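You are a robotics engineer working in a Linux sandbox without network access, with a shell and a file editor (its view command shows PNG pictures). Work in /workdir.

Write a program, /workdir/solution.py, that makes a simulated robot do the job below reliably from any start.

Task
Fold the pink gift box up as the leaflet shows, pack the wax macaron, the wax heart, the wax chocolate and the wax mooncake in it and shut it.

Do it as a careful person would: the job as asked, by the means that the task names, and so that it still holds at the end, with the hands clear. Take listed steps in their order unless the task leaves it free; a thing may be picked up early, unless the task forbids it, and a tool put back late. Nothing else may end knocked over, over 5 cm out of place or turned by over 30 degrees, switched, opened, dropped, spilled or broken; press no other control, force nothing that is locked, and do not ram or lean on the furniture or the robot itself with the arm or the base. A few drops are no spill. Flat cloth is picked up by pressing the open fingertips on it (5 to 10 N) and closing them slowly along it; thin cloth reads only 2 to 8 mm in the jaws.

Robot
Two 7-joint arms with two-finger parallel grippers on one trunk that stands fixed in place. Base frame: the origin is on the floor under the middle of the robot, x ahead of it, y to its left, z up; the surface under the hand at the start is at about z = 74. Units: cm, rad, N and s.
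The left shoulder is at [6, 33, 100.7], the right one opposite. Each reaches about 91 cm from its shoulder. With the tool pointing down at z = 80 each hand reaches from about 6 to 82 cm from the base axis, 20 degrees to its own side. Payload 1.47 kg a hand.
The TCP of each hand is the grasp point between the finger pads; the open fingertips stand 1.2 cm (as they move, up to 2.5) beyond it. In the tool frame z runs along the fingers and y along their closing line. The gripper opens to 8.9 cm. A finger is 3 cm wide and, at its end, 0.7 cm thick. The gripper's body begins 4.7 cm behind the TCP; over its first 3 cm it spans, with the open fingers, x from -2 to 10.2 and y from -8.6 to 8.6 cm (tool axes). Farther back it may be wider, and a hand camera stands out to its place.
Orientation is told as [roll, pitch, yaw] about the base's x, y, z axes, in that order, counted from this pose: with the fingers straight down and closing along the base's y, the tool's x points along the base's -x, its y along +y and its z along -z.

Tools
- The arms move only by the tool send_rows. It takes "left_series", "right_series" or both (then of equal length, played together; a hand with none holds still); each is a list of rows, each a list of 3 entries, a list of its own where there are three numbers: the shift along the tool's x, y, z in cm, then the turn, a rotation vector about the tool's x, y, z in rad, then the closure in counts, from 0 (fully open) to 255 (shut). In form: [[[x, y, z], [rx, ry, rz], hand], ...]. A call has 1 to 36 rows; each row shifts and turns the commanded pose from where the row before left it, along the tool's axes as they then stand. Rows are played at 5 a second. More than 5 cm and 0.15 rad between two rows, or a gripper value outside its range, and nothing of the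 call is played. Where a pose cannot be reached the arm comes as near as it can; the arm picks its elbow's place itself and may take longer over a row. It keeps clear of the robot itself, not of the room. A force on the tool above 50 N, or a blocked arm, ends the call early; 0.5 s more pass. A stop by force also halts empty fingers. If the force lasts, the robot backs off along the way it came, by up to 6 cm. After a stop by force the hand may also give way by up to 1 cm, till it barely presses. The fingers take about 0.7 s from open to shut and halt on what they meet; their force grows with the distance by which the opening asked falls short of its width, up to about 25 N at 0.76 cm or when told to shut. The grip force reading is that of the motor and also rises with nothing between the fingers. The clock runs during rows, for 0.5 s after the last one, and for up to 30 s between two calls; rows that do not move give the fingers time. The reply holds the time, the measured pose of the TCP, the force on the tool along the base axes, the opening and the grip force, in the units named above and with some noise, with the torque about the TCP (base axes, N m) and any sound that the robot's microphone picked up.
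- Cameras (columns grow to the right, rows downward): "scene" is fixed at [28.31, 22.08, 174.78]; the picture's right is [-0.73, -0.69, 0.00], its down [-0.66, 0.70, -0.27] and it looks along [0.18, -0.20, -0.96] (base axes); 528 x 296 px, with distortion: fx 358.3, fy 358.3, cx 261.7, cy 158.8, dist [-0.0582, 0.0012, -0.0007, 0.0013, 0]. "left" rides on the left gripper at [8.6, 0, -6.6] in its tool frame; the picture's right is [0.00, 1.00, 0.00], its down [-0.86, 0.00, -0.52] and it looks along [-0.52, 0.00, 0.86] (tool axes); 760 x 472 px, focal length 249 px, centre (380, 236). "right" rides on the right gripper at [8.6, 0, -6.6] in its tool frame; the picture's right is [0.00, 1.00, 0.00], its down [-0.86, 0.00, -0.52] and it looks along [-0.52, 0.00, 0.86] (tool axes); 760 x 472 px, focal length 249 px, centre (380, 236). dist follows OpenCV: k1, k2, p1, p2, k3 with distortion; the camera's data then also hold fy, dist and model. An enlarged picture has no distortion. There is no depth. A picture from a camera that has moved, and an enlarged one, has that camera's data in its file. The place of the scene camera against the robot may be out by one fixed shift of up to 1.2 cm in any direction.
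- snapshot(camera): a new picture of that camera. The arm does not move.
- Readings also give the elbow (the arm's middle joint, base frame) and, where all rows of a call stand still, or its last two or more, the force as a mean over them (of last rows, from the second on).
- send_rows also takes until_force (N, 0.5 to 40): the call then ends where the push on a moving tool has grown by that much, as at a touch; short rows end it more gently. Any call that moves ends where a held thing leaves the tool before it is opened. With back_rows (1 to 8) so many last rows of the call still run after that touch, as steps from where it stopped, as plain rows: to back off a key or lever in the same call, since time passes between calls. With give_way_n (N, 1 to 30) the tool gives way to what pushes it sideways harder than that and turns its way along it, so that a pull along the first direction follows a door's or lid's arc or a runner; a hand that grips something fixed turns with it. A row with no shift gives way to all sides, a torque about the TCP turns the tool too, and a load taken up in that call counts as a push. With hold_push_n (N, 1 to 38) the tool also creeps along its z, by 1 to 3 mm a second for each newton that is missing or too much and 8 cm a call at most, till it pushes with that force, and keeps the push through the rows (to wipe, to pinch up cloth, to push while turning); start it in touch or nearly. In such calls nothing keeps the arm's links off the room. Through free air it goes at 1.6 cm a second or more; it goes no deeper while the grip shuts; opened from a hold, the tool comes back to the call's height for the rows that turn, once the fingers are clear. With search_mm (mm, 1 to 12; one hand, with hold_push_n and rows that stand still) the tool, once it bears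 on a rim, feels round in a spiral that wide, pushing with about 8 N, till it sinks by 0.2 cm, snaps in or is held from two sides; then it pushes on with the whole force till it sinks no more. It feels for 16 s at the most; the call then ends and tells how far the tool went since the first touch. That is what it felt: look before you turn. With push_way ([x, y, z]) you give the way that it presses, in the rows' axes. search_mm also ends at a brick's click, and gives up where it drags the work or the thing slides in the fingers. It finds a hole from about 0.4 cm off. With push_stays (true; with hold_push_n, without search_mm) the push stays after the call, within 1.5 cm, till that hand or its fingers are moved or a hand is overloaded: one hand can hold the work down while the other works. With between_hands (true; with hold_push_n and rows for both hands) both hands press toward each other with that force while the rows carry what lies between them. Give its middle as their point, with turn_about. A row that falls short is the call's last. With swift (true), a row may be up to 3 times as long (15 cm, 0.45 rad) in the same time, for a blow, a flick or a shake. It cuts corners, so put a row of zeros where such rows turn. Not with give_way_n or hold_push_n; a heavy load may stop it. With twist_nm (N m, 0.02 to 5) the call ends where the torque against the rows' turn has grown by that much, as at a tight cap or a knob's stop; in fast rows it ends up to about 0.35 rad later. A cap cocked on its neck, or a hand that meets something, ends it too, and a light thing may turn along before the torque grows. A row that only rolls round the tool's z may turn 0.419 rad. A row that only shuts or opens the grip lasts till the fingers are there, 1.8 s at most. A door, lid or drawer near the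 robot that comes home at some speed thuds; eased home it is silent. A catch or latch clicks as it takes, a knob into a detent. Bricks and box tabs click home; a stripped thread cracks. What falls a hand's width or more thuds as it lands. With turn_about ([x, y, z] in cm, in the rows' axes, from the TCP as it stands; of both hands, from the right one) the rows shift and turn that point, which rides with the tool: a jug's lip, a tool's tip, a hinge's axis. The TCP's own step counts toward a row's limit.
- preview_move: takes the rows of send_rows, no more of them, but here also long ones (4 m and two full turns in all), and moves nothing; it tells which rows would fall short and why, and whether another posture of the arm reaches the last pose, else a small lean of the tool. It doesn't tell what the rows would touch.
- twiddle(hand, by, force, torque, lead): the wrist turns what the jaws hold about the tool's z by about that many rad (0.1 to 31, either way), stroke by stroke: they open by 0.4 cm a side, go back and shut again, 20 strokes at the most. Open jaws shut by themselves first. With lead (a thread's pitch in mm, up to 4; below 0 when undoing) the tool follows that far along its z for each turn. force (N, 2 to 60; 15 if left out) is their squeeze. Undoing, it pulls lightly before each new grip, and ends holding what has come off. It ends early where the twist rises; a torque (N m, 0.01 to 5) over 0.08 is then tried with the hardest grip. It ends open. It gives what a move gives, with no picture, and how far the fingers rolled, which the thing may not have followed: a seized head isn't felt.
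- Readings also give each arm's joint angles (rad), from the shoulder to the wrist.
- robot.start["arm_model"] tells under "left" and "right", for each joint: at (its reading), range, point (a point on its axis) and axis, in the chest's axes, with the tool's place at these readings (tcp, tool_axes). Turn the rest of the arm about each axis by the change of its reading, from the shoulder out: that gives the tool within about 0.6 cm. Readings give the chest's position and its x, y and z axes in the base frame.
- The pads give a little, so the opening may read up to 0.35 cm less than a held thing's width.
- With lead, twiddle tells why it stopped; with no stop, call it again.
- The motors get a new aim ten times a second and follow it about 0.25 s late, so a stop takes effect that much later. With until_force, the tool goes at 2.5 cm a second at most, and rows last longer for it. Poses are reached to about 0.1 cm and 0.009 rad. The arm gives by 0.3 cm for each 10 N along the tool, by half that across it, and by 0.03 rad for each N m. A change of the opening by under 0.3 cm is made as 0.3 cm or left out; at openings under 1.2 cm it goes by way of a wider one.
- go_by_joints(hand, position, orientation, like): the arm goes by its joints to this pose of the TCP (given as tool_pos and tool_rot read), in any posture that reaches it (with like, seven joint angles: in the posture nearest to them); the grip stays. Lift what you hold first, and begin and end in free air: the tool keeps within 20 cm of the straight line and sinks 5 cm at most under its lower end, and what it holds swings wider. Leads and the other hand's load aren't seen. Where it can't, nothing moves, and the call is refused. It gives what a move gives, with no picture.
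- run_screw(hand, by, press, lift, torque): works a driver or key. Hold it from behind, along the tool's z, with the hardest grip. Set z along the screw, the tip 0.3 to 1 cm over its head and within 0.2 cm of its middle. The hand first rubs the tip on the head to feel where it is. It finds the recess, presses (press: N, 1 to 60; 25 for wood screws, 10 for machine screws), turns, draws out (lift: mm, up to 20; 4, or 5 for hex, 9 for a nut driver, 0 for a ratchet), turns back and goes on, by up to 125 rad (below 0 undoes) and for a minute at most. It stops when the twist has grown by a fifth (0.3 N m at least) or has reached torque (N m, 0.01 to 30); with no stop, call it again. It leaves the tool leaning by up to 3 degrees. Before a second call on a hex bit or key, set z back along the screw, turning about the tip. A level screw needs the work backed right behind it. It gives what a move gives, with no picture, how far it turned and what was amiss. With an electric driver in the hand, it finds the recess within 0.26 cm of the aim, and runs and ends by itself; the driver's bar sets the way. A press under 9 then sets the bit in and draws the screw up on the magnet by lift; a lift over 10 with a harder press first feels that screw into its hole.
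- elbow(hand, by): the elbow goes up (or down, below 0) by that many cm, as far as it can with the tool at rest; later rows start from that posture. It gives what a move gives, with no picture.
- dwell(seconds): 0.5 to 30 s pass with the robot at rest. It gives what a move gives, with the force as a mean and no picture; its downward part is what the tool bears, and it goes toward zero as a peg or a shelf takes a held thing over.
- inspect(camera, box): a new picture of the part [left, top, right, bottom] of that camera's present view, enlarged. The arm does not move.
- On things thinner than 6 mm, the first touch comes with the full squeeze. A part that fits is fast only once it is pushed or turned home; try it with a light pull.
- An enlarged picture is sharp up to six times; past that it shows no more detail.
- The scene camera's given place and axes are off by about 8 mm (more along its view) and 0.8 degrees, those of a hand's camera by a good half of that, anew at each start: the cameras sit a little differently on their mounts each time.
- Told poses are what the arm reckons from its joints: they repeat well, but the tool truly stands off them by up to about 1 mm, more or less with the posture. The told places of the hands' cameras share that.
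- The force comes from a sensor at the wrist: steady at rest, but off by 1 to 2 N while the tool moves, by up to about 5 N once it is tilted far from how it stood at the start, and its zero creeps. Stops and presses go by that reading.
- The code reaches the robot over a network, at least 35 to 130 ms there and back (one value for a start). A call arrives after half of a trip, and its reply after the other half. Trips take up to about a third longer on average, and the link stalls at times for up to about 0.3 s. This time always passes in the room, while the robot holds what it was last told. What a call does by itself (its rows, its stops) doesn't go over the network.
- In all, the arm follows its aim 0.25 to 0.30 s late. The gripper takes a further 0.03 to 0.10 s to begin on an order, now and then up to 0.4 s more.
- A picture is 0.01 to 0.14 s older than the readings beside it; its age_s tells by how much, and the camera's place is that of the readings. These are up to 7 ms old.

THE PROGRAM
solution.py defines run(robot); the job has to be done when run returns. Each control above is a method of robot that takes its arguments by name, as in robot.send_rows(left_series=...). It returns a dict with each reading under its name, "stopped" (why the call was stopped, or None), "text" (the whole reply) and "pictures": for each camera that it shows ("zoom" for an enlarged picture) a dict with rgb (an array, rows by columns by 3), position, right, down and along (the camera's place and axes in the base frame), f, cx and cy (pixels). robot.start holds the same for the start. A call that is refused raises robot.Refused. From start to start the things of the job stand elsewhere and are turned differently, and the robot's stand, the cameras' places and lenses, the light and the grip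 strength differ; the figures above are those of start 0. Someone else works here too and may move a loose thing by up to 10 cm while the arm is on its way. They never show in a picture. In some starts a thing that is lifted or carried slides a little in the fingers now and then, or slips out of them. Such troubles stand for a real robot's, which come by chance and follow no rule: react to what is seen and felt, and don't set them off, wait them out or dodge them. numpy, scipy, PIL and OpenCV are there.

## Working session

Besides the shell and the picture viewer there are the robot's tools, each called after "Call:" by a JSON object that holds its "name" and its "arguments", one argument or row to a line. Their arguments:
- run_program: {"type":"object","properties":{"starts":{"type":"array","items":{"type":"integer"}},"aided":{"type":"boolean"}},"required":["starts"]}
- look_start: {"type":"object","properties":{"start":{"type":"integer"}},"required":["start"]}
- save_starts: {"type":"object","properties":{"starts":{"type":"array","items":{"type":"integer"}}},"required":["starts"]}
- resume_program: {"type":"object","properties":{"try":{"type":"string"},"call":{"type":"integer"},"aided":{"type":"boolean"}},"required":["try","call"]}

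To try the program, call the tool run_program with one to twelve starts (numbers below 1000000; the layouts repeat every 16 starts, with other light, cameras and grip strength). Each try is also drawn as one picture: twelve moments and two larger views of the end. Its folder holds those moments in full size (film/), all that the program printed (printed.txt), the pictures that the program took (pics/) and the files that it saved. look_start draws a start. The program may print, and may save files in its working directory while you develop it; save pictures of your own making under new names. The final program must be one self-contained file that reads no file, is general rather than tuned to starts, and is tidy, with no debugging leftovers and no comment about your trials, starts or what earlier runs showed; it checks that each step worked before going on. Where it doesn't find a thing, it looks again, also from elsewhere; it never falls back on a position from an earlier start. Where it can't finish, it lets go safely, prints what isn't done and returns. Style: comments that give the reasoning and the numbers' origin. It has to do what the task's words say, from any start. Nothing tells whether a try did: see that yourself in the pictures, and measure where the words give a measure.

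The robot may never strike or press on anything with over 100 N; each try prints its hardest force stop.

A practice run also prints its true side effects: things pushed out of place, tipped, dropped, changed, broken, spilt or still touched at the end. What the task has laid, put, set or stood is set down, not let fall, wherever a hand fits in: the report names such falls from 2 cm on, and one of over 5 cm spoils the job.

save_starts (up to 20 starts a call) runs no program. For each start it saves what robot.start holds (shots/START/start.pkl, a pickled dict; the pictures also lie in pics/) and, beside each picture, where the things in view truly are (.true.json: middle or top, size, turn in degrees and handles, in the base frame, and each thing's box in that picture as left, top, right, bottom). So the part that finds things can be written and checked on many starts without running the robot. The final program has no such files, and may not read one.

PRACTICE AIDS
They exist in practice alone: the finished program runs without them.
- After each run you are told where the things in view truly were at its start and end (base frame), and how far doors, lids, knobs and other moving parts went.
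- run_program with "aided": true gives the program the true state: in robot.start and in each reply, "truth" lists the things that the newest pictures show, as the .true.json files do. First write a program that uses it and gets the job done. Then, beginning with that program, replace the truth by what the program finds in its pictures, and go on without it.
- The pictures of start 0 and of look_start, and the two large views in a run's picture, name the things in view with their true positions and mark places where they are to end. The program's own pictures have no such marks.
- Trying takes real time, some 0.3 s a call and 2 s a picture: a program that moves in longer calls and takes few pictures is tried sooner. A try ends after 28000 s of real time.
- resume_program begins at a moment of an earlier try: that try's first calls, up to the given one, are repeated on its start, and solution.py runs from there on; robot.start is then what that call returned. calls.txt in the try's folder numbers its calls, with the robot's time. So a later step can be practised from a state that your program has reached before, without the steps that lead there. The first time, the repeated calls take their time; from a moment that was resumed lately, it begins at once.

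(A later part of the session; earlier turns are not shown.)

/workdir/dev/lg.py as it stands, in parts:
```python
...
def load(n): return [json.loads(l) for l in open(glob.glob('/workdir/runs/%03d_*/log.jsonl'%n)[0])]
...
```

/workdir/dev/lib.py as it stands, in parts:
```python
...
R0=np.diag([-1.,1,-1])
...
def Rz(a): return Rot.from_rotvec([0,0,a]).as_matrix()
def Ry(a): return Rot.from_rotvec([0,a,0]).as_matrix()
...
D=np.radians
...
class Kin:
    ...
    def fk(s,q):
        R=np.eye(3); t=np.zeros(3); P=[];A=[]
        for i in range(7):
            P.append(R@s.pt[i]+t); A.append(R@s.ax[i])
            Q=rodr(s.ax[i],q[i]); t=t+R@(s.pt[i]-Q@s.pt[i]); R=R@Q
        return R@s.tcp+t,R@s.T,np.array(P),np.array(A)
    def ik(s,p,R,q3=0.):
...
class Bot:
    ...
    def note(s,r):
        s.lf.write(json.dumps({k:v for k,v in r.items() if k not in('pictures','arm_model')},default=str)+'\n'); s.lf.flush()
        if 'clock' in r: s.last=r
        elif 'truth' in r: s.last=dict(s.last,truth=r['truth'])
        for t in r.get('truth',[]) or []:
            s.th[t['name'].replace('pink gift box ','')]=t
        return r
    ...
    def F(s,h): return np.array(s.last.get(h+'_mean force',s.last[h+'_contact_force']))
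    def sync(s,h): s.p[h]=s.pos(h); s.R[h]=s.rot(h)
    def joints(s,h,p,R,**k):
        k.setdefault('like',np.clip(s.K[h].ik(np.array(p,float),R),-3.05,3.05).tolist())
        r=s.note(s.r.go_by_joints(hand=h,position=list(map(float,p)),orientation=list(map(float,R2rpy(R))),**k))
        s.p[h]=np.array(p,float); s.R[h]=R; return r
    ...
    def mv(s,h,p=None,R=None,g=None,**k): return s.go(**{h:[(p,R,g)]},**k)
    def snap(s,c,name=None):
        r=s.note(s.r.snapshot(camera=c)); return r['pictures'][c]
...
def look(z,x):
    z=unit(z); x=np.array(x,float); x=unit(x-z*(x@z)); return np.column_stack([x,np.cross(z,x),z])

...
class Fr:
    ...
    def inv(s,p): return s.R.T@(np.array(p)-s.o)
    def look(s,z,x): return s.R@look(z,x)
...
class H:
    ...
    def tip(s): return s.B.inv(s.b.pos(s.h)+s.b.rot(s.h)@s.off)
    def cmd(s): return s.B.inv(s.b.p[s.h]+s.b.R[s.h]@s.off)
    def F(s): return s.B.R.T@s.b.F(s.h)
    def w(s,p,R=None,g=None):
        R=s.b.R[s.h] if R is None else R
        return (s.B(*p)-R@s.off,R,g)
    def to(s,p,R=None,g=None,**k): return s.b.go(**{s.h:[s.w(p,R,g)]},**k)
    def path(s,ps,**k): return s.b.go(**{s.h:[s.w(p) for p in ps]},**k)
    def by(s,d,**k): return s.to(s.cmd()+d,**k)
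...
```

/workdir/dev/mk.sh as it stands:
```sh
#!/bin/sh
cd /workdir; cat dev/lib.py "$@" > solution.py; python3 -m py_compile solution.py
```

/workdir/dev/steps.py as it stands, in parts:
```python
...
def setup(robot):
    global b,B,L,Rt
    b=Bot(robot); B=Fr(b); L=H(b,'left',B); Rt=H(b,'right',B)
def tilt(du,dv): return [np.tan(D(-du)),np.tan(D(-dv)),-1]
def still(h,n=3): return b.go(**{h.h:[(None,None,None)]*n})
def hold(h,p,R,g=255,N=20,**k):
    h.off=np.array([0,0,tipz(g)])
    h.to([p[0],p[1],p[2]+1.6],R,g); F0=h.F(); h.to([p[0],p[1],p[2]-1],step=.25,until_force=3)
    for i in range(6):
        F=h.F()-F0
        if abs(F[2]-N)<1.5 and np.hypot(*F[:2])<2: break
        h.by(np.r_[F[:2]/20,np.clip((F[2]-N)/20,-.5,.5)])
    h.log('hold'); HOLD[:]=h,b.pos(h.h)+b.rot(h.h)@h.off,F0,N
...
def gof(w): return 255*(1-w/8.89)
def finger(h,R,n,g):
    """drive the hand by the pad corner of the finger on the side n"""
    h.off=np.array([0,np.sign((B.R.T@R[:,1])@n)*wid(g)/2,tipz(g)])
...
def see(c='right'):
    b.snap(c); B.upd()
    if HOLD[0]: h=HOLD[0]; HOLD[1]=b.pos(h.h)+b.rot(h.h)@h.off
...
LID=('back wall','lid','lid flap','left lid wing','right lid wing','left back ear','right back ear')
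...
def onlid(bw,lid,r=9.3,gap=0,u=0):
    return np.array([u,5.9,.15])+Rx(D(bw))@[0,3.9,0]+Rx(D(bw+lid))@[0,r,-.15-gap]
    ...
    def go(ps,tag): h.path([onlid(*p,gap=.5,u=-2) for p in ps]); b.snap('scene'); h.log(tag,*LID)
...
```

Call:
{"name": "resume_program", "arguments": {
  "try": "056_start2",
  "call": 301,
  "aided": true
}}

```text
start 2: the program ran to its end; ended at 583 s after 55 calls; force stops 0; side effects: sweet box lid is still touched; picture: runs/061_start2/film.png
truly, at the start (base frame, cm): pink gift box middle [48.9, -6.1, 74.1], turned 177.0 degrees; wax macaron middle [53.3, 21.7, 75.0], turned -23.0 degrees; pink gift box inside top [48.9, -6.3, 74.3], turned 177.0 degrees; wax heart middle [69.8, 13.6, 74.9], turned -86.0 degrees; wax chocolate middle [51.3, -37.0, 74.8], turned 177.0 degrees; wax mooncake middle [69.6, -29.9, 74.9], turned -21.0 degrees; core pin middle [47.0, 30.5, 77.3], turned -90.0 degrees; pink gift box inner wall middle [49.5, 6.3, 74.1], turned to 0.0 degrees (shut 90.0, open 0.0); pink gift box right lid wing middle [39.5, -21.1, 74.1], turned to 0.0 degrees (shut 90.0, open 0.0); pink gift box wall top middle [49.4, 4.1, 74.1], turned to -0.0 degrees (shut 90.0, open 0.0); pink gift box right front ear middle [39.7, 2.4, 74.1], turned to -0.0 degrees (shut 90.0, open 0.0); pink gift box lid middle [48.1, -21.3, 74.1], turned to -0.0 degrees (shut 90.0, open 0.0); pink gift box front wall middle [49.3, 1.8, 74.1], turned to -0.0 degrees (shut 90.0, open 0.0); core pin middle [47.0, 34.5, 77.3], turned -90.0 degrees; pink gift box lid flap middle [47.7, -28.2, 74.1], turned to 0.0 degrees (shut 90.0, open 0.0); pink gift box right back ear middle [38.9, -13.4, 74.1], turned to 0.0 degrees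 (shut 90.0, open 0.0)
truly, at the end (base frame, cm): pink gift box middle [52.8, 4.0, 74.1], turned -171.0 degrees; wax macaron middle [53.3, 21.7, 75.0], turned -23.0 degrees; wax heart middle [69.8, 13.6, 74.9], turned -86.0 degrees; wax chocolate middle [51.3, -37.0, 74.8], turned 177.0 degrees; wax mooncake middle [69.6, -29.9, 74.9], turned -21.0 degrees; pink gift box wall top middle [51.9, 9.5, 78.1], turned to 83.3 degrees (shut 90.0, open 0.0); pink gift box lid middle [53.7, -1.4, 82.4], turned to 56.8 degrees (shut 90.0, open 0.0); pink gift box front wall middle [51.9, 9.8, 76.1], turned to 89.2 degrees (shut 90.0, open 0.0); pink gift box inner wall middle [52.0, 9.1, 76.2], turned to 95.5 degrees (shut 90.0, open 0.0); pink gift box back wall middle [53.9, -2.8, 75.9], turned to 60.1 degrees (shut 90.0, open 0.0); pink gift box left front ear middle [57.1, 10.4, 76.1], turned to 89.5 degrees (shut 90.0, open 0.0); pink gift box left back ear middle [59.1, -0.8, 76.1], turned to 86.5 degrees (shut 90.0, open 0.0); pink gift box left lid wing middle [60.4, 1.1, 81.9], turned to 97.5 degrees (shut 90.0, open 0.0); pink gift box right back ear middle [48.3, -2.5, 76.1], turned to 86.5 degrees (shut 90.0, open 0.0); pink gift box lid flap middle [53.1, 2.1, 88.2], turned to 20.2 degrees (shut 90.0, open 0.0); pink gift box right side middle [45.2, 2.7, 76.1], turned to 88.6 degrees (shut 90.0, open 0.0)
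truly, parts that move: pink gift box inner wall turns from 90 (shut) to 0 (open) degrees: 0 at the start, 0 to 95.5 on the way, 95.5 at the end; pink gift box right lid wing turns from 90 (shut) to 0 (open) degrees: 0 at the start, 0 to 165.7 on the way, 96.4 at the end; pink gift box wall top turns from 90 (shut) to 0 (open) degrees: -0 at the start, -0 to 85.5 on the way, 83.3 at the end; pink gift box right front ear turns from 90 (shut) to 0 (open) degrees: -0 at the start, -0 to -0 on the way, -0 at the end; pink gift box lid turns from 90 (shut) to 0 (open) degrees: -0 at the start, -3.2 to 85.7 on the way, 56.8 at the end; pink gift box front wall turns from 90 (shut) to 0 (open) degrees: -0 at the start, -0 to 90.4 on the way, 89.2 at the end; pink gift box lid flap turns from 90 (shut) to 0 (open) degrees: 0 at the start, -3.4 to 67.7 on the way, 20.2 at the end; pink gift box right back ear turns from 90 (shut) to 0 (open) degrees: 0 at the start, 0 to 90 on the way, 86.5 at the end
0 j6 0.61
25 L [-6.8   5.44] [-0.1 -0.5  0. ] R [2.5  5.84] [ 0.4 -0.   2.1] w4.41 [90.6, 61.2, 38.3] [-0.6 -0.2] 0 j6 0.61
35 L [-6.57  5.05] [ 0.3 -1.9  0.2] R [2.54 5.83] [0.7 1.  2.4] w4.41 [89.9, 62.1, 40.8] [-0.6 -0.2] 0 j6 0.61
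45 L [-6.3   4.57] [ 0.1 -3.5  0.8] R [2.6  5.83] [0.5 2.3 2.4] w4.41 [89.2, 62.9, 49.3] [-0.6 -0.2] 0 j6 0.61
55 L [-5.93  4.54] [-0.3 -3.8  0.6] R [2.55 5.95] [0.9 2.5 3.8] w4.45 [86.9, 64.2, 54.2] [-0.5 -0.1] 0 j6 0.61
-5.2 L [-5.27  4.52] [-0.3 -4.2 -0.2] R [2.64 5.96] [0.9 3.7 4.1] w4.48 [85.0, 65.7, 56.7] [-0.5 -0.1] 0 j6 0.61
-4.7 L [-4.75  4.58] [-0.3 -4.4  0. ] R [2.68 5.97] [1.2 4.  4.2] w4.48 [84.4, 66.1, 58.4] [-0.5 -0.1] 0 j6 0.61
-4.2 L [-4.36  4.72] [ 1.7 -5.8  1.8] R [2.69 5.97] [0.8 4.1 4. ] w4.48 [84.3, 66.2, 58.3] [-0.5 -0.1] 0 j6 0.61
in L [-4.36  4.72] [ 1.7 -5.8  1.8] R [2.69 5.97] [0.8 4.1 4. ] w4.48 [84.3, 66.2, 58.3] [-0.5 -0.1] 0 j6 0.61
down L [-4.37  4.71] [ 1.6 -6.   1.9] R [2.7  5.97] [1.7 4.7 8.4] w4.52 [84.3, 66.4, 57.7] [-0.6 -0.1] 0 j6 0.61
down L [-4.38  4.72] [ 1.1 -6.   1.5] R [2.75 5.89] [ 3.1  6.1 11.2] w4.56 [82.9, 68.4, 54.8] [-0.6 -0.1] 0 j6 0.61
down L [-4.45  4.7 ] [-0.2 -6.6  1. ] R [2.75 5.85] [ 4.4  7.7 14.4] w4.56 [82.5, 69.3, 52.7] [-0.6 -0.1] 0 j6 0.61
down L [-4.48  4.68] [-0.2 -7.1  0.7] R [2.72 5.84] [ 4.2  7.8 16.7] w4.56 [82.5, 69.5, 51.9] [-0.6 -0.1] 0 j6 0.61
down L [-4.57  4.66] [-0.1 -8.4  0.4] R [2.71 5.78] [ 5.6  7.4 20.2] w4.60 [82.6, 70.1, 49.5] [-0.6 -0.1] 0 j6 0.62
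x L [-4.57  4.66] [-0.1 -8.4  0.4] R [2.71 5.78] [ 5.6  7.4 20.2] w4.60 [82.6, 70.2, 49.4] [-0.6 -0.1] 0 j6 0.62
   >> stopped in row 2 (right hand): the held thing left the tool; the commanded pose is now the measured one
away L [-7.11  5.03] [ 0.1 -0.8  0. ] R [2.45 4.83] [0.3 0.8 1.4] w4.37 [88.6, 79.6, 27.6] [-0.6 -0.1] 0 j6 0.60
down L [-7.12  5.02] [ 0.1 -0.9 -0.1] R [2.44 4.82] [0.8 0.8 3.5] w4.41 [88.8, 79.5, 27.6] [-0.6 -0.1] 0 j6 0.59
down L [-7.16  4.98] [-0.  -1.7 -1. ] R [2.4  4.76] [2.5 1.7 6.8] w4.41 [89.2, 79.5, 26.4] [-0.6 -0.1] 0 j6 0.60
down L [-7.17  4.97] [-0.3 -2.8 -1.6] R [2.44 4.63] [3.4 2.4 8.6] w4.41 [88.0, 82.3, 19.6] [-0.6 -0.1] 0 j6 0.60
down L [-7.21  4.96] [-0.6 -3.7 -2.2] R [2.48 4.52] [ 4.1  3.3 10.4] w4.45 [87.4, 84.3, 13.2] [-0.6 -0.1] 0 j6 0.60
up L [-7.09  5.05] [-0.  -0.9  0.1] R [3.98 6.9 ] [0.4 0.5 0.2] w4.33 [61.3, 58.3, 20.2] [ 0.1 -2.3] 0 j6 0.65
later L [-7.1   5.03] [ 0.1 -0.9  0.2] R [3.96 6.92] [0.4 0.3 0.2] w4.33 [60.1, 56.8, 20.2] [ 0.1 -2.6] 0 j6 0.65
```

```bash
cd /workdir; head -14 runs/061_start2/printed.txt | cut -c1-170; python3 dev/vis.py 61 '*left' 3 0.6
```

```text
hold l tip [ 1.9  -7.08  3.26] F [ 1.1 -2.5 15.2] [] [52.9, 1.4, 74.1] 180.0 0
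hold L [-7.08  3.26] [ 1.1 -2.5 15.2] R [17.91 17.68] [0.2 0.2 0.2] w3.99 [40.2, 0.7, 38.5] [0. 0.] 0 j6 1.00
up L [-7.22  2.29] [-0.  -0.6 -0.1] R [ 6.09 13.9 ] [0.2 0.5 0. ] w0.00 [79.9, 5.1, 38.4] [-0.2  0.3] 10 j6 0.80
down L [-7.21  2.29] [ 0.1 -0.5  0.1] R [0.51 7.7 ] [0.1 0.3 2.2] w0.00 [90.6, 55.5, 38.4] [-0.6 -0.2] 0 j6 0.62
open L [-7.21  2.29] [ 0.2 -0.8 -0.1] R [2.74 6.54] [0.5 0.6 2.2] w4.41 [90.6, 50.7, 38.4] [-0.6 -0.2] 0 j6 0.62
v L [-7.21  2.29] [ 0.1 -0.5 -0.1] R [2.46 5.89] [0.5 0.2 3. ] w4.41 [90.6, 60.4, 38.4] [-0.6 -0.2] 0 j6 0.61
dw L [-7.21  2.29] [ 0.1 -0.4 -0.2] R [2.44 5.86] [0.3 0.  2.8] w4.41 [90.6, 60.9, 38.4] [-0.6 -0.2] 0 j6 0.61
off L [-9.1  6. ] [-0.5 -1.   0.5] R [2.49 5.84] [ 0.8 -0.3  2.3] w4.41 [90.5, 61.4, 38.3] [-0.6 -0.2] 0 j6 0.61
10 L [-7.1   6.31] [-0.1 -0.8 -0.3] R [2.49 5.84] [ 0.5 -0.1  2. ] w4.41 [90.6, 61.3, 38.3] [-0.6 -0.2] 0 j6 0.61
25 L [-6.8   5.44] [-0.1 -0.5  0. ] R [2.5  5.84] [ 0.4 -0.   2.1] w4.41 [90.6, 61.2, 38.3] [-0.6 -0.2] 0 j6 0.61
35 L [-6.57  5.05] [ 0.3 -1.9  0.2] R [2.54 5.83] [0.7 1.  2.4] w4.41 [89.9, 62.1, 40.8] [-0.6 -0.2] 0 j6 0.61
45 L [-6.3   4.57] [ 0.1 -3.5  0.8] R [2.6  5.83] [0.5 2.3 2.4] w4.41 [89.2, 62.9, 49.3] [-0.6 -0.2] 0 j6 0.61
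55 L [-5.93  4.54] [-0.3 -3.8  0.6] R [2.55 5.95] [0.9 2.5 3.8] w4.45 [86.9, 64.2, 54.2] [-0.5 -0.1] 0 j6 0.61
-5.2 L [-5.27  4.52] [-0.3 -4.2 -0.2] R [2.64 5.96] [0.9 3.7 4.1] w4.48 [85.0, 65.7, 56.7] [-0.5 -0.1] 0 j6 0.61
```

View /workdir/view/a.png

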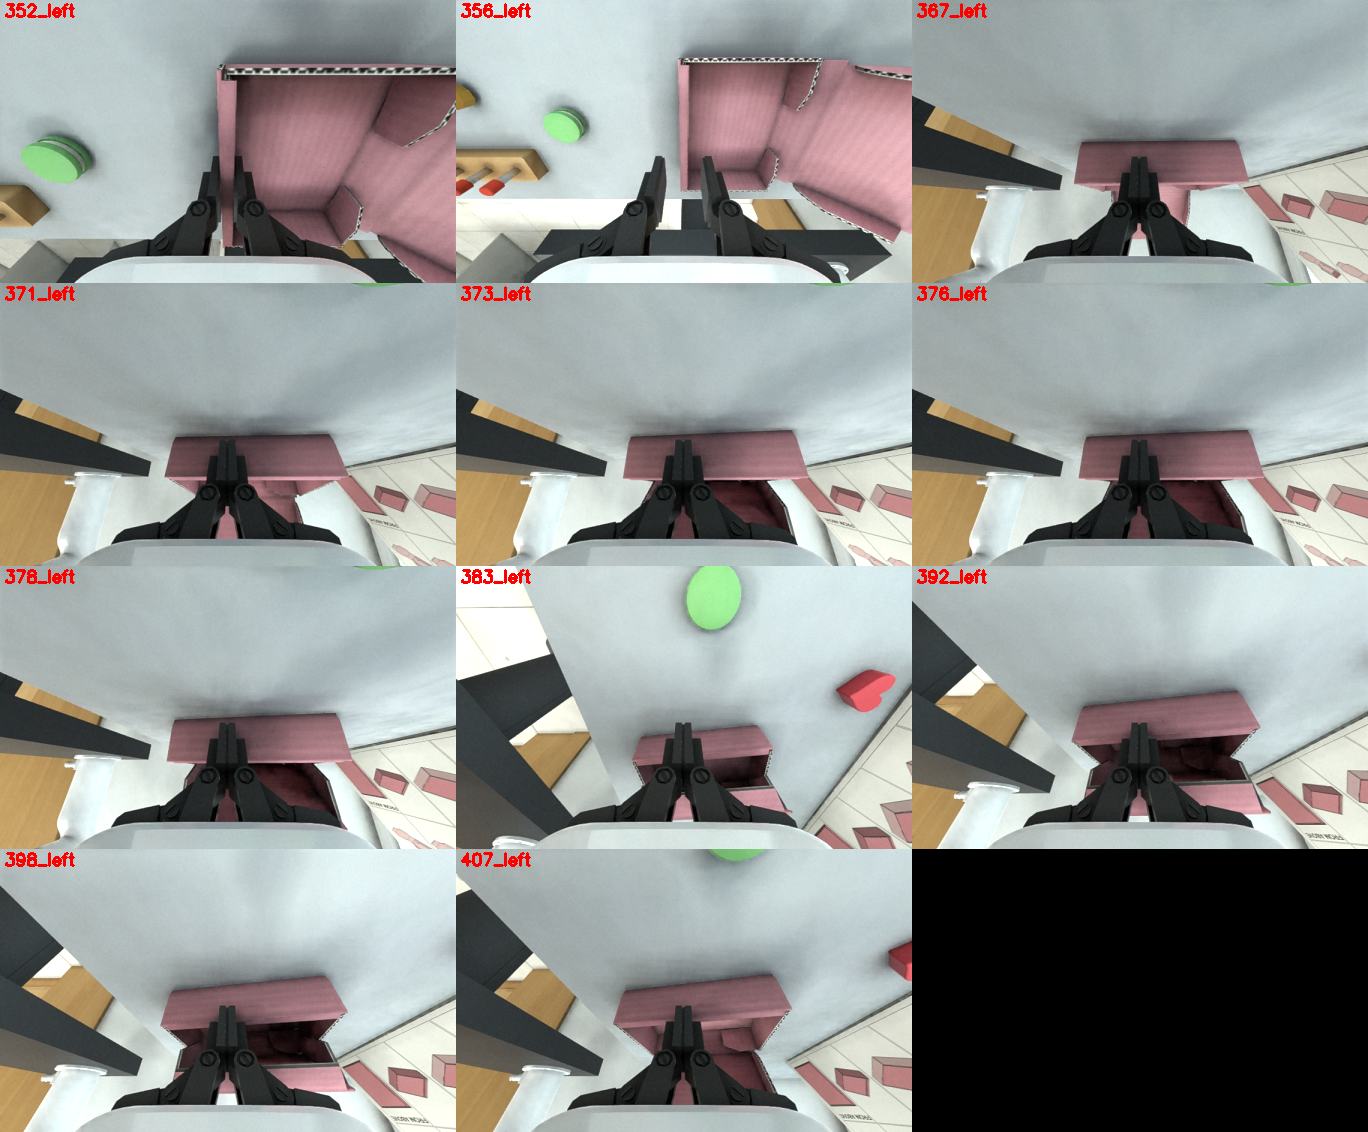

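```bash
cd /workdir; cat > dev/e19.py <<'E'
def run(robot):
    setup(robot); see('left'); b.g['left']=255; h=Rt
    def lg(t,c=None):
        if c: b.snap(c)
        print(t,'L',L.tip()[1:],L.F().round(1)[1:],'R',Rt.tip()[1:],Rt.F().round(1)[1:],[b.th[n]['now'] for n in LID[:3]],B.inv(b.th['pink gift box']['centre'])[:2],b.th['pink gift box']['tilt'],b.th['pink gift box']['yaw'])
    b.go(left=[(None,None,gof(3))]*3); L.by([0,0,7]); still(L); b.sync('left'); see('left')
    Q=lambda l:B.look(tilt(0,-l),[0,-1,0]); R=B.look(tilt(0,35),[-1,0,0])
    b.joints('left',B(1,-10,12),Q(20)); b.mv('left',g=255); hold(L,[1,-6.3,4.1],Q(20),N=15); lg('hold','left')
    b.joints('right',B(-1,28,16),R); h.off=np.array([0,0,2.43]); h.to([-1,24,6],R,255)
    def end(bw,lid): return onlid(bw,lid,r=10.85,u=-1)+np.array([0,.75-1.2*.57,-1.2*.82])
    h.path([end(a,0) for a in range(25,91,5)]); lg('up','left')
    h.path([onlid(90,x,gap=.4,u=-1,r=9.5-x/16) for x in range(10,51,4)]); lg('down','left')
    def V(w,lid,r,dv=0):
        finger(h,R,np.array([0,-1.,0]),gof(w)); return h.w(onlid(90,lid,r=r,u=-1,gap=-.12)+[0,dv,0],R,gof(w))
    b.go(right=[V(0,50,5),V(0,50,4),V(1.5,50,4),V(3,50,4),V(4.4,50,4),V(4.4,50,4)]); lg('open','left')
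    L.by([0,-.3,1]); L.to([1,-11,7]); lg('let go')
    b.go(right=[V(4.4,55,3.9),V(4.4,60,3.9),V(4.4,65,3.9,-.2),V(4.4,67,3.9,-.4)]); lg('v','left')
    L.off=np.array([-1.55,0,2.43]); L.to([1,-9.3,5.8],Q(0)); lg('off','left')
    goal=h.cmd()
    def trim(): return h.w(h.cmd()+np.clip(goal-h.tip(),-.3,.3)*[0,.8,.8])
    E=onlid(90,66,r=10.85,gap=-.15,u=1)+[0,-.3,0]
    for d in (15,28,40,52,62,72,82,88):
        p=E+[0,-3.15*np.cos(D(d))-.1,-3.15*np.sin(D(d))-1.6]; p[2]=max(p[2],4.55); b.go(left=[L.w(p)],right=[trim()]); lg(d)
    lg('in','left')
    for i in range(5):
        goal=goal+[0,-.05,-.2]; b.go(left=[L.w(p+[0,-.06*i,0],Q(min(18,7+5*i)))],right=[trim()]); b.go(right=[trim()]); lg('down')
    lg('x','left'); L.by([0,-3,.5]); lg('away')
    for i in range(4):
        goal[2]=max(goal[2]-.25,4.0); b.go(right=[trim()]); lg('down')
    b.note(b.r.dwell(seconds=10))
    Rt.by([0,1.5,3]); lg('up','left'); b.note(b.r.dwell(seconds=20)); lg('later')
E
dev/mk.sh dev/steps.py dev/e19.py
```

```text
(no output)
```

Call:
{"name": "resume_program", "arguments": {
  "try": "056_start2",
  "call": 301,
  "aided": true
}}

```text
start 2: the program ran to its end; ended at 575 s after 57 calls; force stops 0; side effects: none; picture: runs/062_start2/film.png
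truly, at the start (base frame, cm): pink gift box middle [48.9, -6.1, 74.1], turned 177.0 degrees; wax macaron middle [53.3, 21.7, 75.0], turned -23.0 degrees; pink gift box inside top [48.9, -6.3, 74.3], turned 177.0 degrees; wax heart middle [69.8, 13.6, 74.9], turned -86.0 degrees; wax chocolate middle [51.3, -37.0, 74.8], turned 177.0 degrees; wax mooncake middle [69.6, -29.9, 74.9], turned -21.0 degrees; core pin middle [47.0, 30.5, 77.3], turned -90.0 degrees; pink gift box inner wall middle [49.5, 6.3, 74.1], turned to 0.0 degrees (shut 90.0, open 0.0); pink gift box right lid wing middle [39.5, -21.1, 74.1], turned to 0.0 degrees (shut 90.0, open 0.0); pink gift box wall top middle [49.4, 4.1, 74.1], turned to -0.0 degrees (shut 90.0, open 0.0); pink gift box right front ear middle [39.7, 2.4, 74.1], turned to -0.0 degrees (shut 90.0, open 0.0); pink gift box lid middle [48.1, -21.3, 74.1], turned to -0.0 degrees (shut 90.0, open 0.0); pink gift box front wall middle [49.3, 1.8, 74.1], turned to -0.0 degrees (shut 90.0, open 0.0); core pin middle [47.0, 34.5, 77.3], turned -90.0 degrees; pink gift box lid flap middle [47.7, -28.2, 74.1], turned to 0.0 degrees (shut 90.0, open 0.0); pink gift box right back ear middle [38.9, -13.4, 74.1], turned to 0.0 degrees (shut 90.0, open 0.0)
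truly, at the end (base frame, cm): pink gift box middle [53.0, 2.4, 74.1], turned -179.0 degrees; wax macaron middle [53.3, 21.7, 75.0], turned -23.0 degrees; pink gift box inside top [53.0, 2.2, 74.3], turned -179.0 degrees; wax heart middle [69.8, 13.6, 74.9], turned -86.0 degrees; wax chocolate middle [51.3, -37.0, 74.8], turned 177.0 degrees; wax mooncake middle [69.6, -29.9, 74.9], turned -21.0 degrees; pink gift box wall top middle [52.9, 8.0, 78.1], turned to 83.3 degrees (shut 90.0, open 0.0); pink gift box back wall middle [53.1, -3.6, 76.1], turned to 86.8 degrees (shut 90.0, open 0.0); pink gift box front wall middle [52.9, 8.3, 76.1], turned to 89.2 degrees (shut 90.0, open 0.0); pink gift box inner wall middle [52.9, 7.6, 76.2], turned to 95.6 degrees (shut 90.0, open 0.0); pink gift box lid flap middle [52.9, 7.2, 76.4], turned to 85.6 degrees (shut 90.0, open 0.0); pink gift box left back ear middle [58.6, -3.1, 76.1], turned to 89.2 degrees (shut 90.0, open 0.0); pink gift box lid middle [53.0, 1.7, 78.0], turned to 93.6 degrees (shut 90.0, open 0.0); pink gift box left front ear middle [58.2, 8.1, 76.1], turned to 89.5 degrees (shut 90.0, open 0.0); pink gift box left lid wing middle [60.0, 2.0, 76.6], turned to 97.9 degrees (shut 90.0, open 0.0); pink gift box left side middle [60.7, 2.5, 76.1], turned to 89.1 degrees (shut 90.0, open 0.0)
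truly, parts that move: pink gift box inner wall turns from 90 (shut) to 0 (open) degrees: 0 at the start, 0 to 95.6 on the way, 95.6 at the end; pink gift box right lid wing turns from 90 (shut) to 0 (open) degrees: 0 at the start, 0 to 96.9 on the way, 96.9 at the end; pink gift box wall top turns from 90 (shut) to 0 (open) degrees: -0 at the start, -0 to 85.3 on the way, 83.3 at the end; pink gift box right front ear turns from 90 (shut) to 0 (open) degrees: -0 at the start, -0 to -0 on the way, -0 at the end; pink gift box lid turns from 90 (shut) to 0 (open) degrees: -0 at the start, -0 to 93.7 on the way, 93.6 at the end; pink gift box front wall turns from 90 (shut) to 0 (open) degrees: -0 at the start, -0 to 89.7 on the way, 89.2 at the end; pink gift box lid flap turns from 90 (shut) to 0 (open) degrees: 0 at the start, 0 to 119.1 on the way, 85.6 at the end; pink gift box right back ear turns from 90 (shut) to 0 (open) degrees: 0 at the start, 0 to 90.1 on the way, 89.2 at the end
.2 2.4] [90.6, 65.3, 38.4] [-0.2 -0.4] 0 180.0
off L [-9.27  5.84] [-0.4  0. ] R [1.93 5.66] [0.9 2. ] [90.6, 65.7, 38.4] [-0.1 -0.5] 0 180.0
15 L [-7.48  6.07] [-0.7  0.1] R [1.91 5.64] [-0.2  2.1] [90.6, 65.8, 38.7] [-0.1 -0.5] 0 180.0
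28 L [-7.3   5.43] [-2.6  0.3] R [1.97 5.58] [1.9 2.2] [89.5, 68.0, 46.1] [-0.1 -0.5] 0 -180.0
40 L [-6.93  4.85] [-3.5  0.4] R [1.99 5.58] [2.6 1.8] [89.2, 68.3, 57.6] [-0.1 -0.4] 0 -180.0
52 L [-6.58  4.52] [-4.9  0.3] R [1.98 5.59] [4.4 2.9] [88.8, 68.4, 66.8] [-0.1 -0.4] 0 -180.0
62 L [-6.18  4.46] [-5.2 -0.1] R [2.   5.68] [4.9 4.1] [88.5, 67.5, 75.8] [-0.1 -0.4] 0 -180.0
72 L [-5.65  4.41] [-5.2  0.2] R [1.93 5.76] [5.7 6.5] [90.0, 64.3, 89.0] [-0.1 -0.4] 0 -179.0
82 L [-5.05  4.43] [-4.1 -0.1] R [1.89 5.79] [4.8 8. ] [90.6, 63.3, 102.6] [-0.2 -0.5] 0 -179.0
   >> stopped in row 1 (right hand): the held thing left the tool; the commanded pose is now the measured one
88 L [-4.77  4.36] [-2.9  0. ] R [1.95 5.6 ] [2.3 1.4] [90.2, 67.0, 109.2] [-0.2 -0.5] 0 -179.0
in L [-4.77  4.36] [-2.9  0. ] R [1.95 5.6 ] [2.3 1.4] [90.2, 67.0, 109.2] [-0.2 -0.5] 0 -179.0
down L [-4.55  4.49] [-2.9  0. ] R [1.83 5.62] [3.7 6.1] [90.6, 65.9, 112.3] [-0.3 -0.5] 0 -179.0
down L [-4.56  4.65] [-1.8  1.5] R [1.81 5.38] [3.1 9.2] [90.6, 69.2, 114.5] [-0.3 -0.6] 0 -179.0
down L [-4.68  4.74] [-3.1  4.5] R [1.73 5.12] [ 3.7 10.8] [90.6, 72.4, 114.8] [-0.3 -0.6] 0 -179.0
down L [-4.75  4.78] [-2.7  3.4] R [1.76 4.89] [ 4.6 13.4] [89.9, 76.5, 115.6] [-0.3 -0.6] 0 -179.0
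down L [-4.79  4.77] [-3.   3.5] R [1.69 4.75] [ 6.7 18.1] [90.5, 77.6, 119.1] [-0.3 -0.6] 0 -179.0
x L [-4.79  4.77] [-3.   3.5] R [1.69 4.75] [ 6.7 18.1] [90.5, 77.6, 119.1] [-0.3 -0.6] 0 -179.0
   >> stopped in row 2 (right hand): the held thing left the tool; the commanded pose is now the measured one
away L [-7.66  5.04] [-0.4 -0.3] R [1.44 4.07] [-0.1  1. ] [89.2, 91.8, 88.2] [-0.1 -1. ] 0 -179.0
down L [-7.65  5.03] [-0.5 -0.2] R [1.71 4.23] [-0.1  0.7] [86.6, 91.7, 87.2] [-0.1 -1. ] 0 -179.0
down L [-7.65  5.04] [-0.6 -0.2] R [1.71 4.21] [0.4 2.1] [86.6, 91.7, 87.2] [-0.1 -1. ] 0 -179.0
down L [-7.65  5.04] [-0.6 -0.2] R [1.66 4.07] [0.6 2.4] [87.0, 93.1, 86.2] [-0.1 -1. ] 0 -179.0
down L [-7.65  5.04] [-0.6 -0.3] R [1.66 4.03] [0.7 3.7] [87.0, 93.5, 85.8] [-0.1 -1. ] 0 -179.0
up L [-7.65  5.04] [-0.8  0. ] R [3.18 6.86] [ 0.1 -0.4] [86.8, 93.6, 85.6] [-0.1 -1. ] 0 -179.0
later L [-7.65  5.04] [-0.7  0. ] R [3.13 6.88] [ 0.1 -0.2] [86.8, 93.6, 85.6] [-0.1 -1. ] 0 -179.0
```

```bash
cd /workdir; head -12 runs/062_start2/printed.txt | cut -c1-170
```

```text
hold l tip [ 0.92 -6.22  4.06] F [-0.5  0.1 14.1] [] [52.9, 1.4, 74.2] 180.0 0
hold L [-6.22  4.06] [ 0.1 14.1] R [17.92 17.68] [0.1 0.1] [40.2, 0.6, 38.5] [0. 0.] 0 180.0
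up L [-6.39  4.04] [-2.4 14.8] R [ 6.05 13.87] [0.8 0. ] [40.2, 5.9, 38.5] [-0.1  0. ] 3 180.0
down L [-6.22  4.05] [-0.2 14.3] R [1.32 8.6 ] [0.7 1.6] [90.6, 46.5, 38.4] [-0.1  0. ] 0 180.0
open L [-6.23  4.04] [-0.4 14.1] R [2.81 6.72] [0.6 2.2] [90.6, 50.8, 38.4] [-0.1  0. ] 0 180.0
let go L [-11.03   7.07] [-0.6 -0.1] R [2.82 6.69] [0.6 2.3] [90.6, 50.6, 38.4] [-0.1  0. ] 0 180.0
v L [-10.99   7.05] [-0.6 -0.2] R [1.99 5.69] [1.2 2.4] [90.6, 65.3, 38.4] [-0.2 -0.4] 0 180.0
off L [-9.27  5.84] [-0.4  0. ] R [1.93 5.66] [0.9 2. ] [90.6, 65.7, 38.4] [-0.1 -0.5] 0 180.0
15 L [-7.48  6.07] [-0.7  0.1] R [1.91 5.64] [-0.2  2.1] [90.6, 65.8, 38.7] [-0.1 -0.5] 0 180.0
28 L [-7.3   5.43] [-2.6  0.3] R [1.97 5.58] [1.9 2.2] [89.5, 68.0, 46.1] [-0.1 -0.5] 0 -180.0
40 L [-6.93  4.85] [-3.5  0.4] R [1.99 5.58] [2.6 1.8] [89.2, 68.3, 57.6] [-0.1 -0.4] 0 -180.0
52 L [-6.58  4.52] [-4.9  0.3] R [1.98 5.59] [4.4 2.9] [88.8, 68.4, 66.8] [-0.1 -0.4] 0 -180.0
```

```bash
cd /workdir
python3 - <<'E'
import json,glob
for n in range(16):
    th={}
    for f in glob.glob(f'shots/{n}/pics/*.true.json'):
        for t in json.load(open(f))['things']: th[t['name']]=t
    b=th['pink gift box']
    print(n,b['centre'][:2],b['yaw'],*[tuple(round(x) for x in th['wax '+k]['centre'][:2]) for k in('macaron','heart','chocolate','mooncake')],{k:tuple(round(x) for x in t['centre'][:2]) for k,t in th.items() if 'wax' not in k and 'pink' not in k and 'centre' in t})
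E
```

```text
0 [49.5, -2.1] -167.0 (52, 25) (65, 36) (62, -29) (43, -28) {'core pin': (47, 36)}
1 [43.9, -6.8] 168.0 (34, 20) (46, 24) (41, -44) (68, -29) {'core pin': (37, 34)}
2 [48.9, -6.1] 177.0 (53, 22) (70, 14) (51, -37) (70, -30) {'core pin': (47, 34)}
3 [65.9, -15.4] 168.0 (56, 6) (74, 8) (53, -43) (75, -29) {'core pin': (57, 26)}
4 [59.9, -5.9] 150.0 (58, 17) (75, 27) (67, -28) (49, -35) {'core pin': (52, 40)}
5 [52.0, 1.0] -149.0 (67, 24) (45, 20) (66, -26) (54, -24) {'core pin': (47, 38)}
6 [58.9, 0.7] -180.0 (57, 24) (70, 27) (63, -31) (55, -29) {'clamp frame': (52, 70), 'core pin': (52, 44), 'aluminium mould carrier': (64, 70)}
7 [59.1, -0.5] 164.0 (56, 21) (70, 28) (58, -32) (76, -12) {'core pin': (57, 36)}
8 [64.3, 4.9] -171.0 (57, 25) (68, 28) (53, -19) (46, -16) {'core pin': (52, 44)}
9 [46.4, 0.0] -164.0 (46, 20) (55, 22) (71, -28) (51, -42) {'core pin': (42, 38), 'brass thumb nut': (52, 32)}
10 [55.3, 0.3] -147.0 (56, 22) (46, 19) (48, -18) (55, -32) {'core pin': (47, 34)}
11 [47.4, 8.8] 176.0 (39, 28) (60, 27) (47, -26) (57, -31) {}
12 [50.7, 4.9] 162.0 (42, 27) (53, 25) (66, -35) (69, -29) {'core pin': (47, 36)}
13 [47.9, 1.2] -166.0 (38, 25) (54, 26) (51, -27) (64, -30) {'core pin': (42, 40)}
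14 [63.1, 4.4] 160.0 (72, 28) (57, 25) (54, -23) (56, -29) {'core pin': (52, 44), 'pin block': (52, 42), 'brass thumb nut': (62, 38)}
15 [50.9, 0.7] -172.0 (68, 25) (53, 23) (56, -31) (66, -31) {'core pin': (47, 34)}
```

View /workdir/view/maps.png

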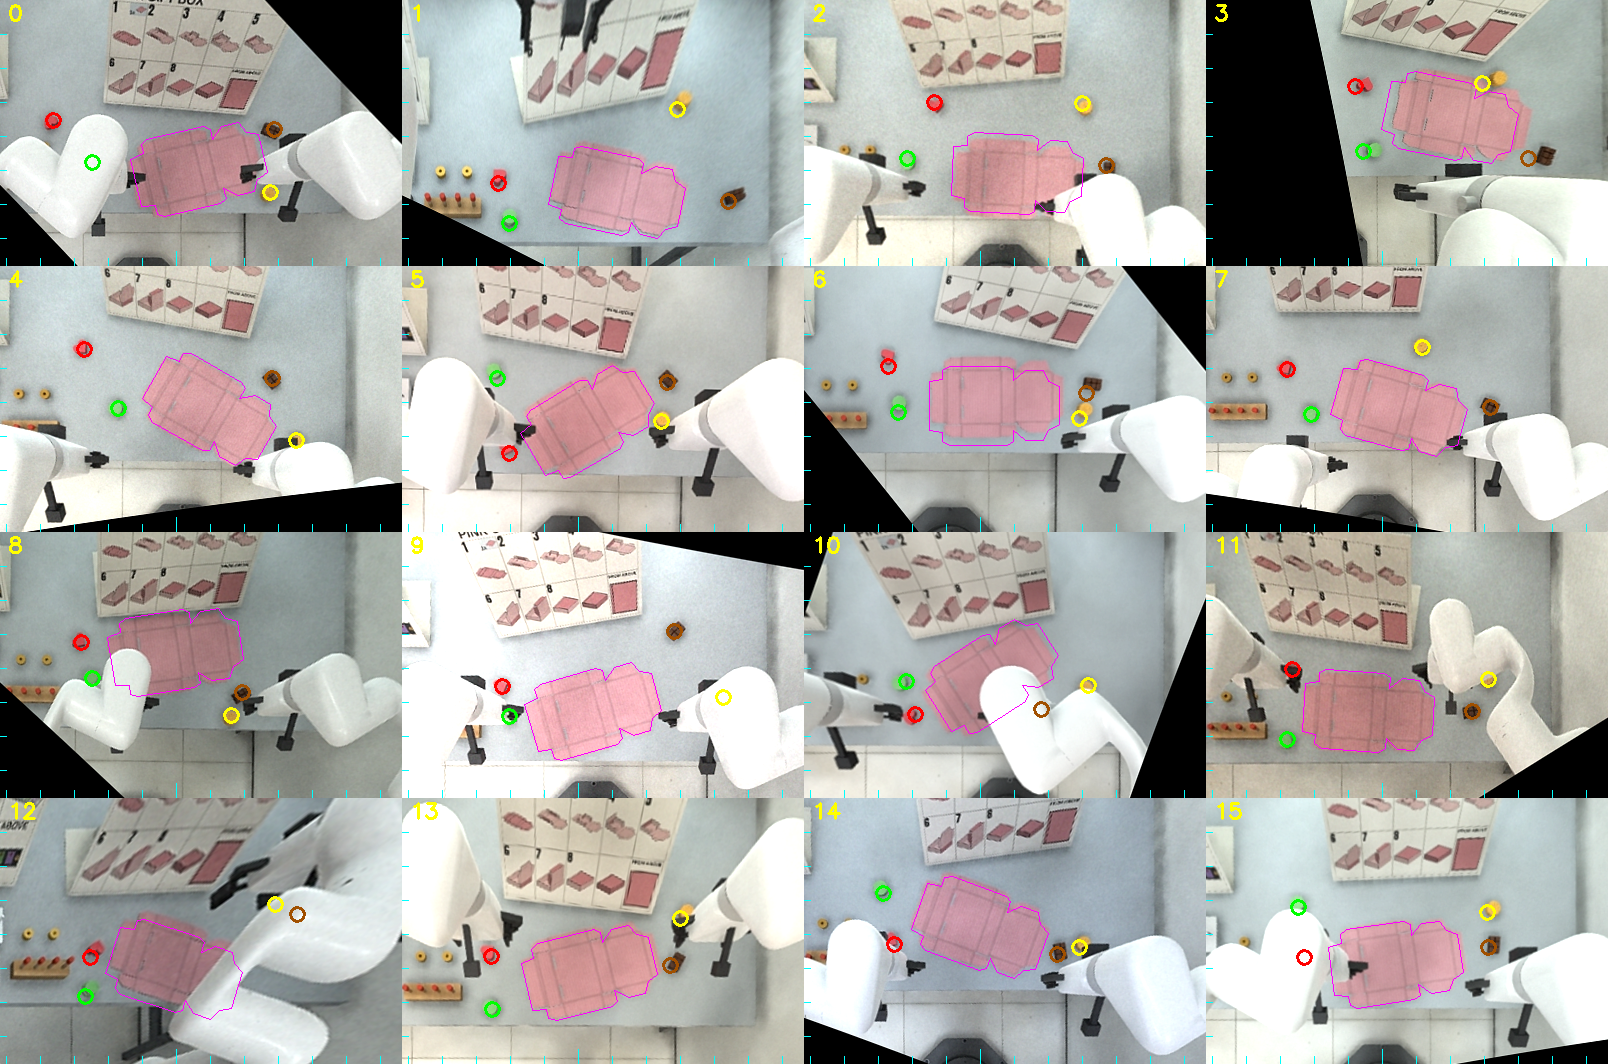

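```bash
cd /workdir; cat > dev/e20.py <<'E'
def run(robot):
    b=Bot(robot)
    for x,yaw,lean in((46,0,10),(51,180,0)):
        for h,sg in(('left',1),('right',-1)):
            R=Rz(D(yaw))@Ry(D(lean))@R0
            b.joints(h,[x,sg*19,98],R)
        for h in('left','right'): b.snap(h)
    b.snap('scene')
E
dev/mk.sh dev/e20.py; python3 - <<'E'
exec(open('/workdir/dev/lib.py').read())
print(Ry(D(10))@R0)
K=Kin(None,'right')
for d in(30,35,40,45,50,55,60,65,70,72,74):
    for z in (76.4,80,90):
        p=np.array([6+d,-33,z]); q=K.ik(p,R0); print(d,z,q[[1,3,5]],'%.2f'%np.linalg.norm(K.fk(q)[0]-p),end=' | ')
    print()
E
```

```text
[[-0.98  0.   -0.17]
 [ 0.    1.    0.  ]
 [ 0.17  0.   -0.98]]
30 76.4 [-0.08  2.86  0.36] 0.00 | 30 80 [-0.23  2.84  0.53] 0.00 | 30 90 [-0.51  2.72  0.93] 0.00 | 
35 76.4 [0.06 2.68 0.4 ] 0.00 | 35 80 [-0.06  2.67  0.53] 0.00 | 35 90 [-0.32  2.57  0.89] 0.00 | 
40 76.4 [0.18 2.51 0.45] 0.02 | 40 80 [0.08 2.5  0.56] 0.00 | 40 90 [-0.14  2.4   0.88] 0.00 | 
45 76.4 [0.3  2.32 0.51] 0.00 | 45 80 [0.21 2.31 0.61] 0.01 | 45 90 [0.02 2.22 0.9 ] 0.00 | 
50 76.4 [0.43 2.13 0.59] 0.00 | 50 80 [0.35 2.12 0.68] 0.00 | 50 90 [0.17 2.03 0.94] 0.00 | 
55 76.4 [0.55 1.91 0.68] 0.00 | 55 80 [0.48 1.9  0.76] 0.01 | 55 90 [0.33 1.82 1.  ] 0.00 | 
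60 76.4 [0.69 1.67 0.78] 0.01 | 60 80 [0.63 1.66 0.85] 0.00 | 60 90 [0.49 1.57 1.08] 0.00 | 
65 76.4 [0.86 1.37 0.91] 0.00 | 65 80 [0.8  1.37 0.98] 0.00 | 65 90 [0.69 1.26 1.2 ] 0.02 | 
70 76.4 [1.08 0.96 1.1 ] 0.01 | 70 80 [1.03 0.94 1.16] 0.01 | 70 90 [0.99 0.75 1.41] 0.01 | 
72 76.4 [1.25 0.65 1.24] 0.01 | 72 80 [1.21 0.62 1.31] 0.01 | 72 90 [1.23 0.3  1.6 ] 0.87 | 
74 76.4 [1.44 0.31 1.38] 1.28 | 74 80 [1.39 0.3  1.44] 1.38 | 74 90 [1.24 0.3  1.58] 2.43 | 
```

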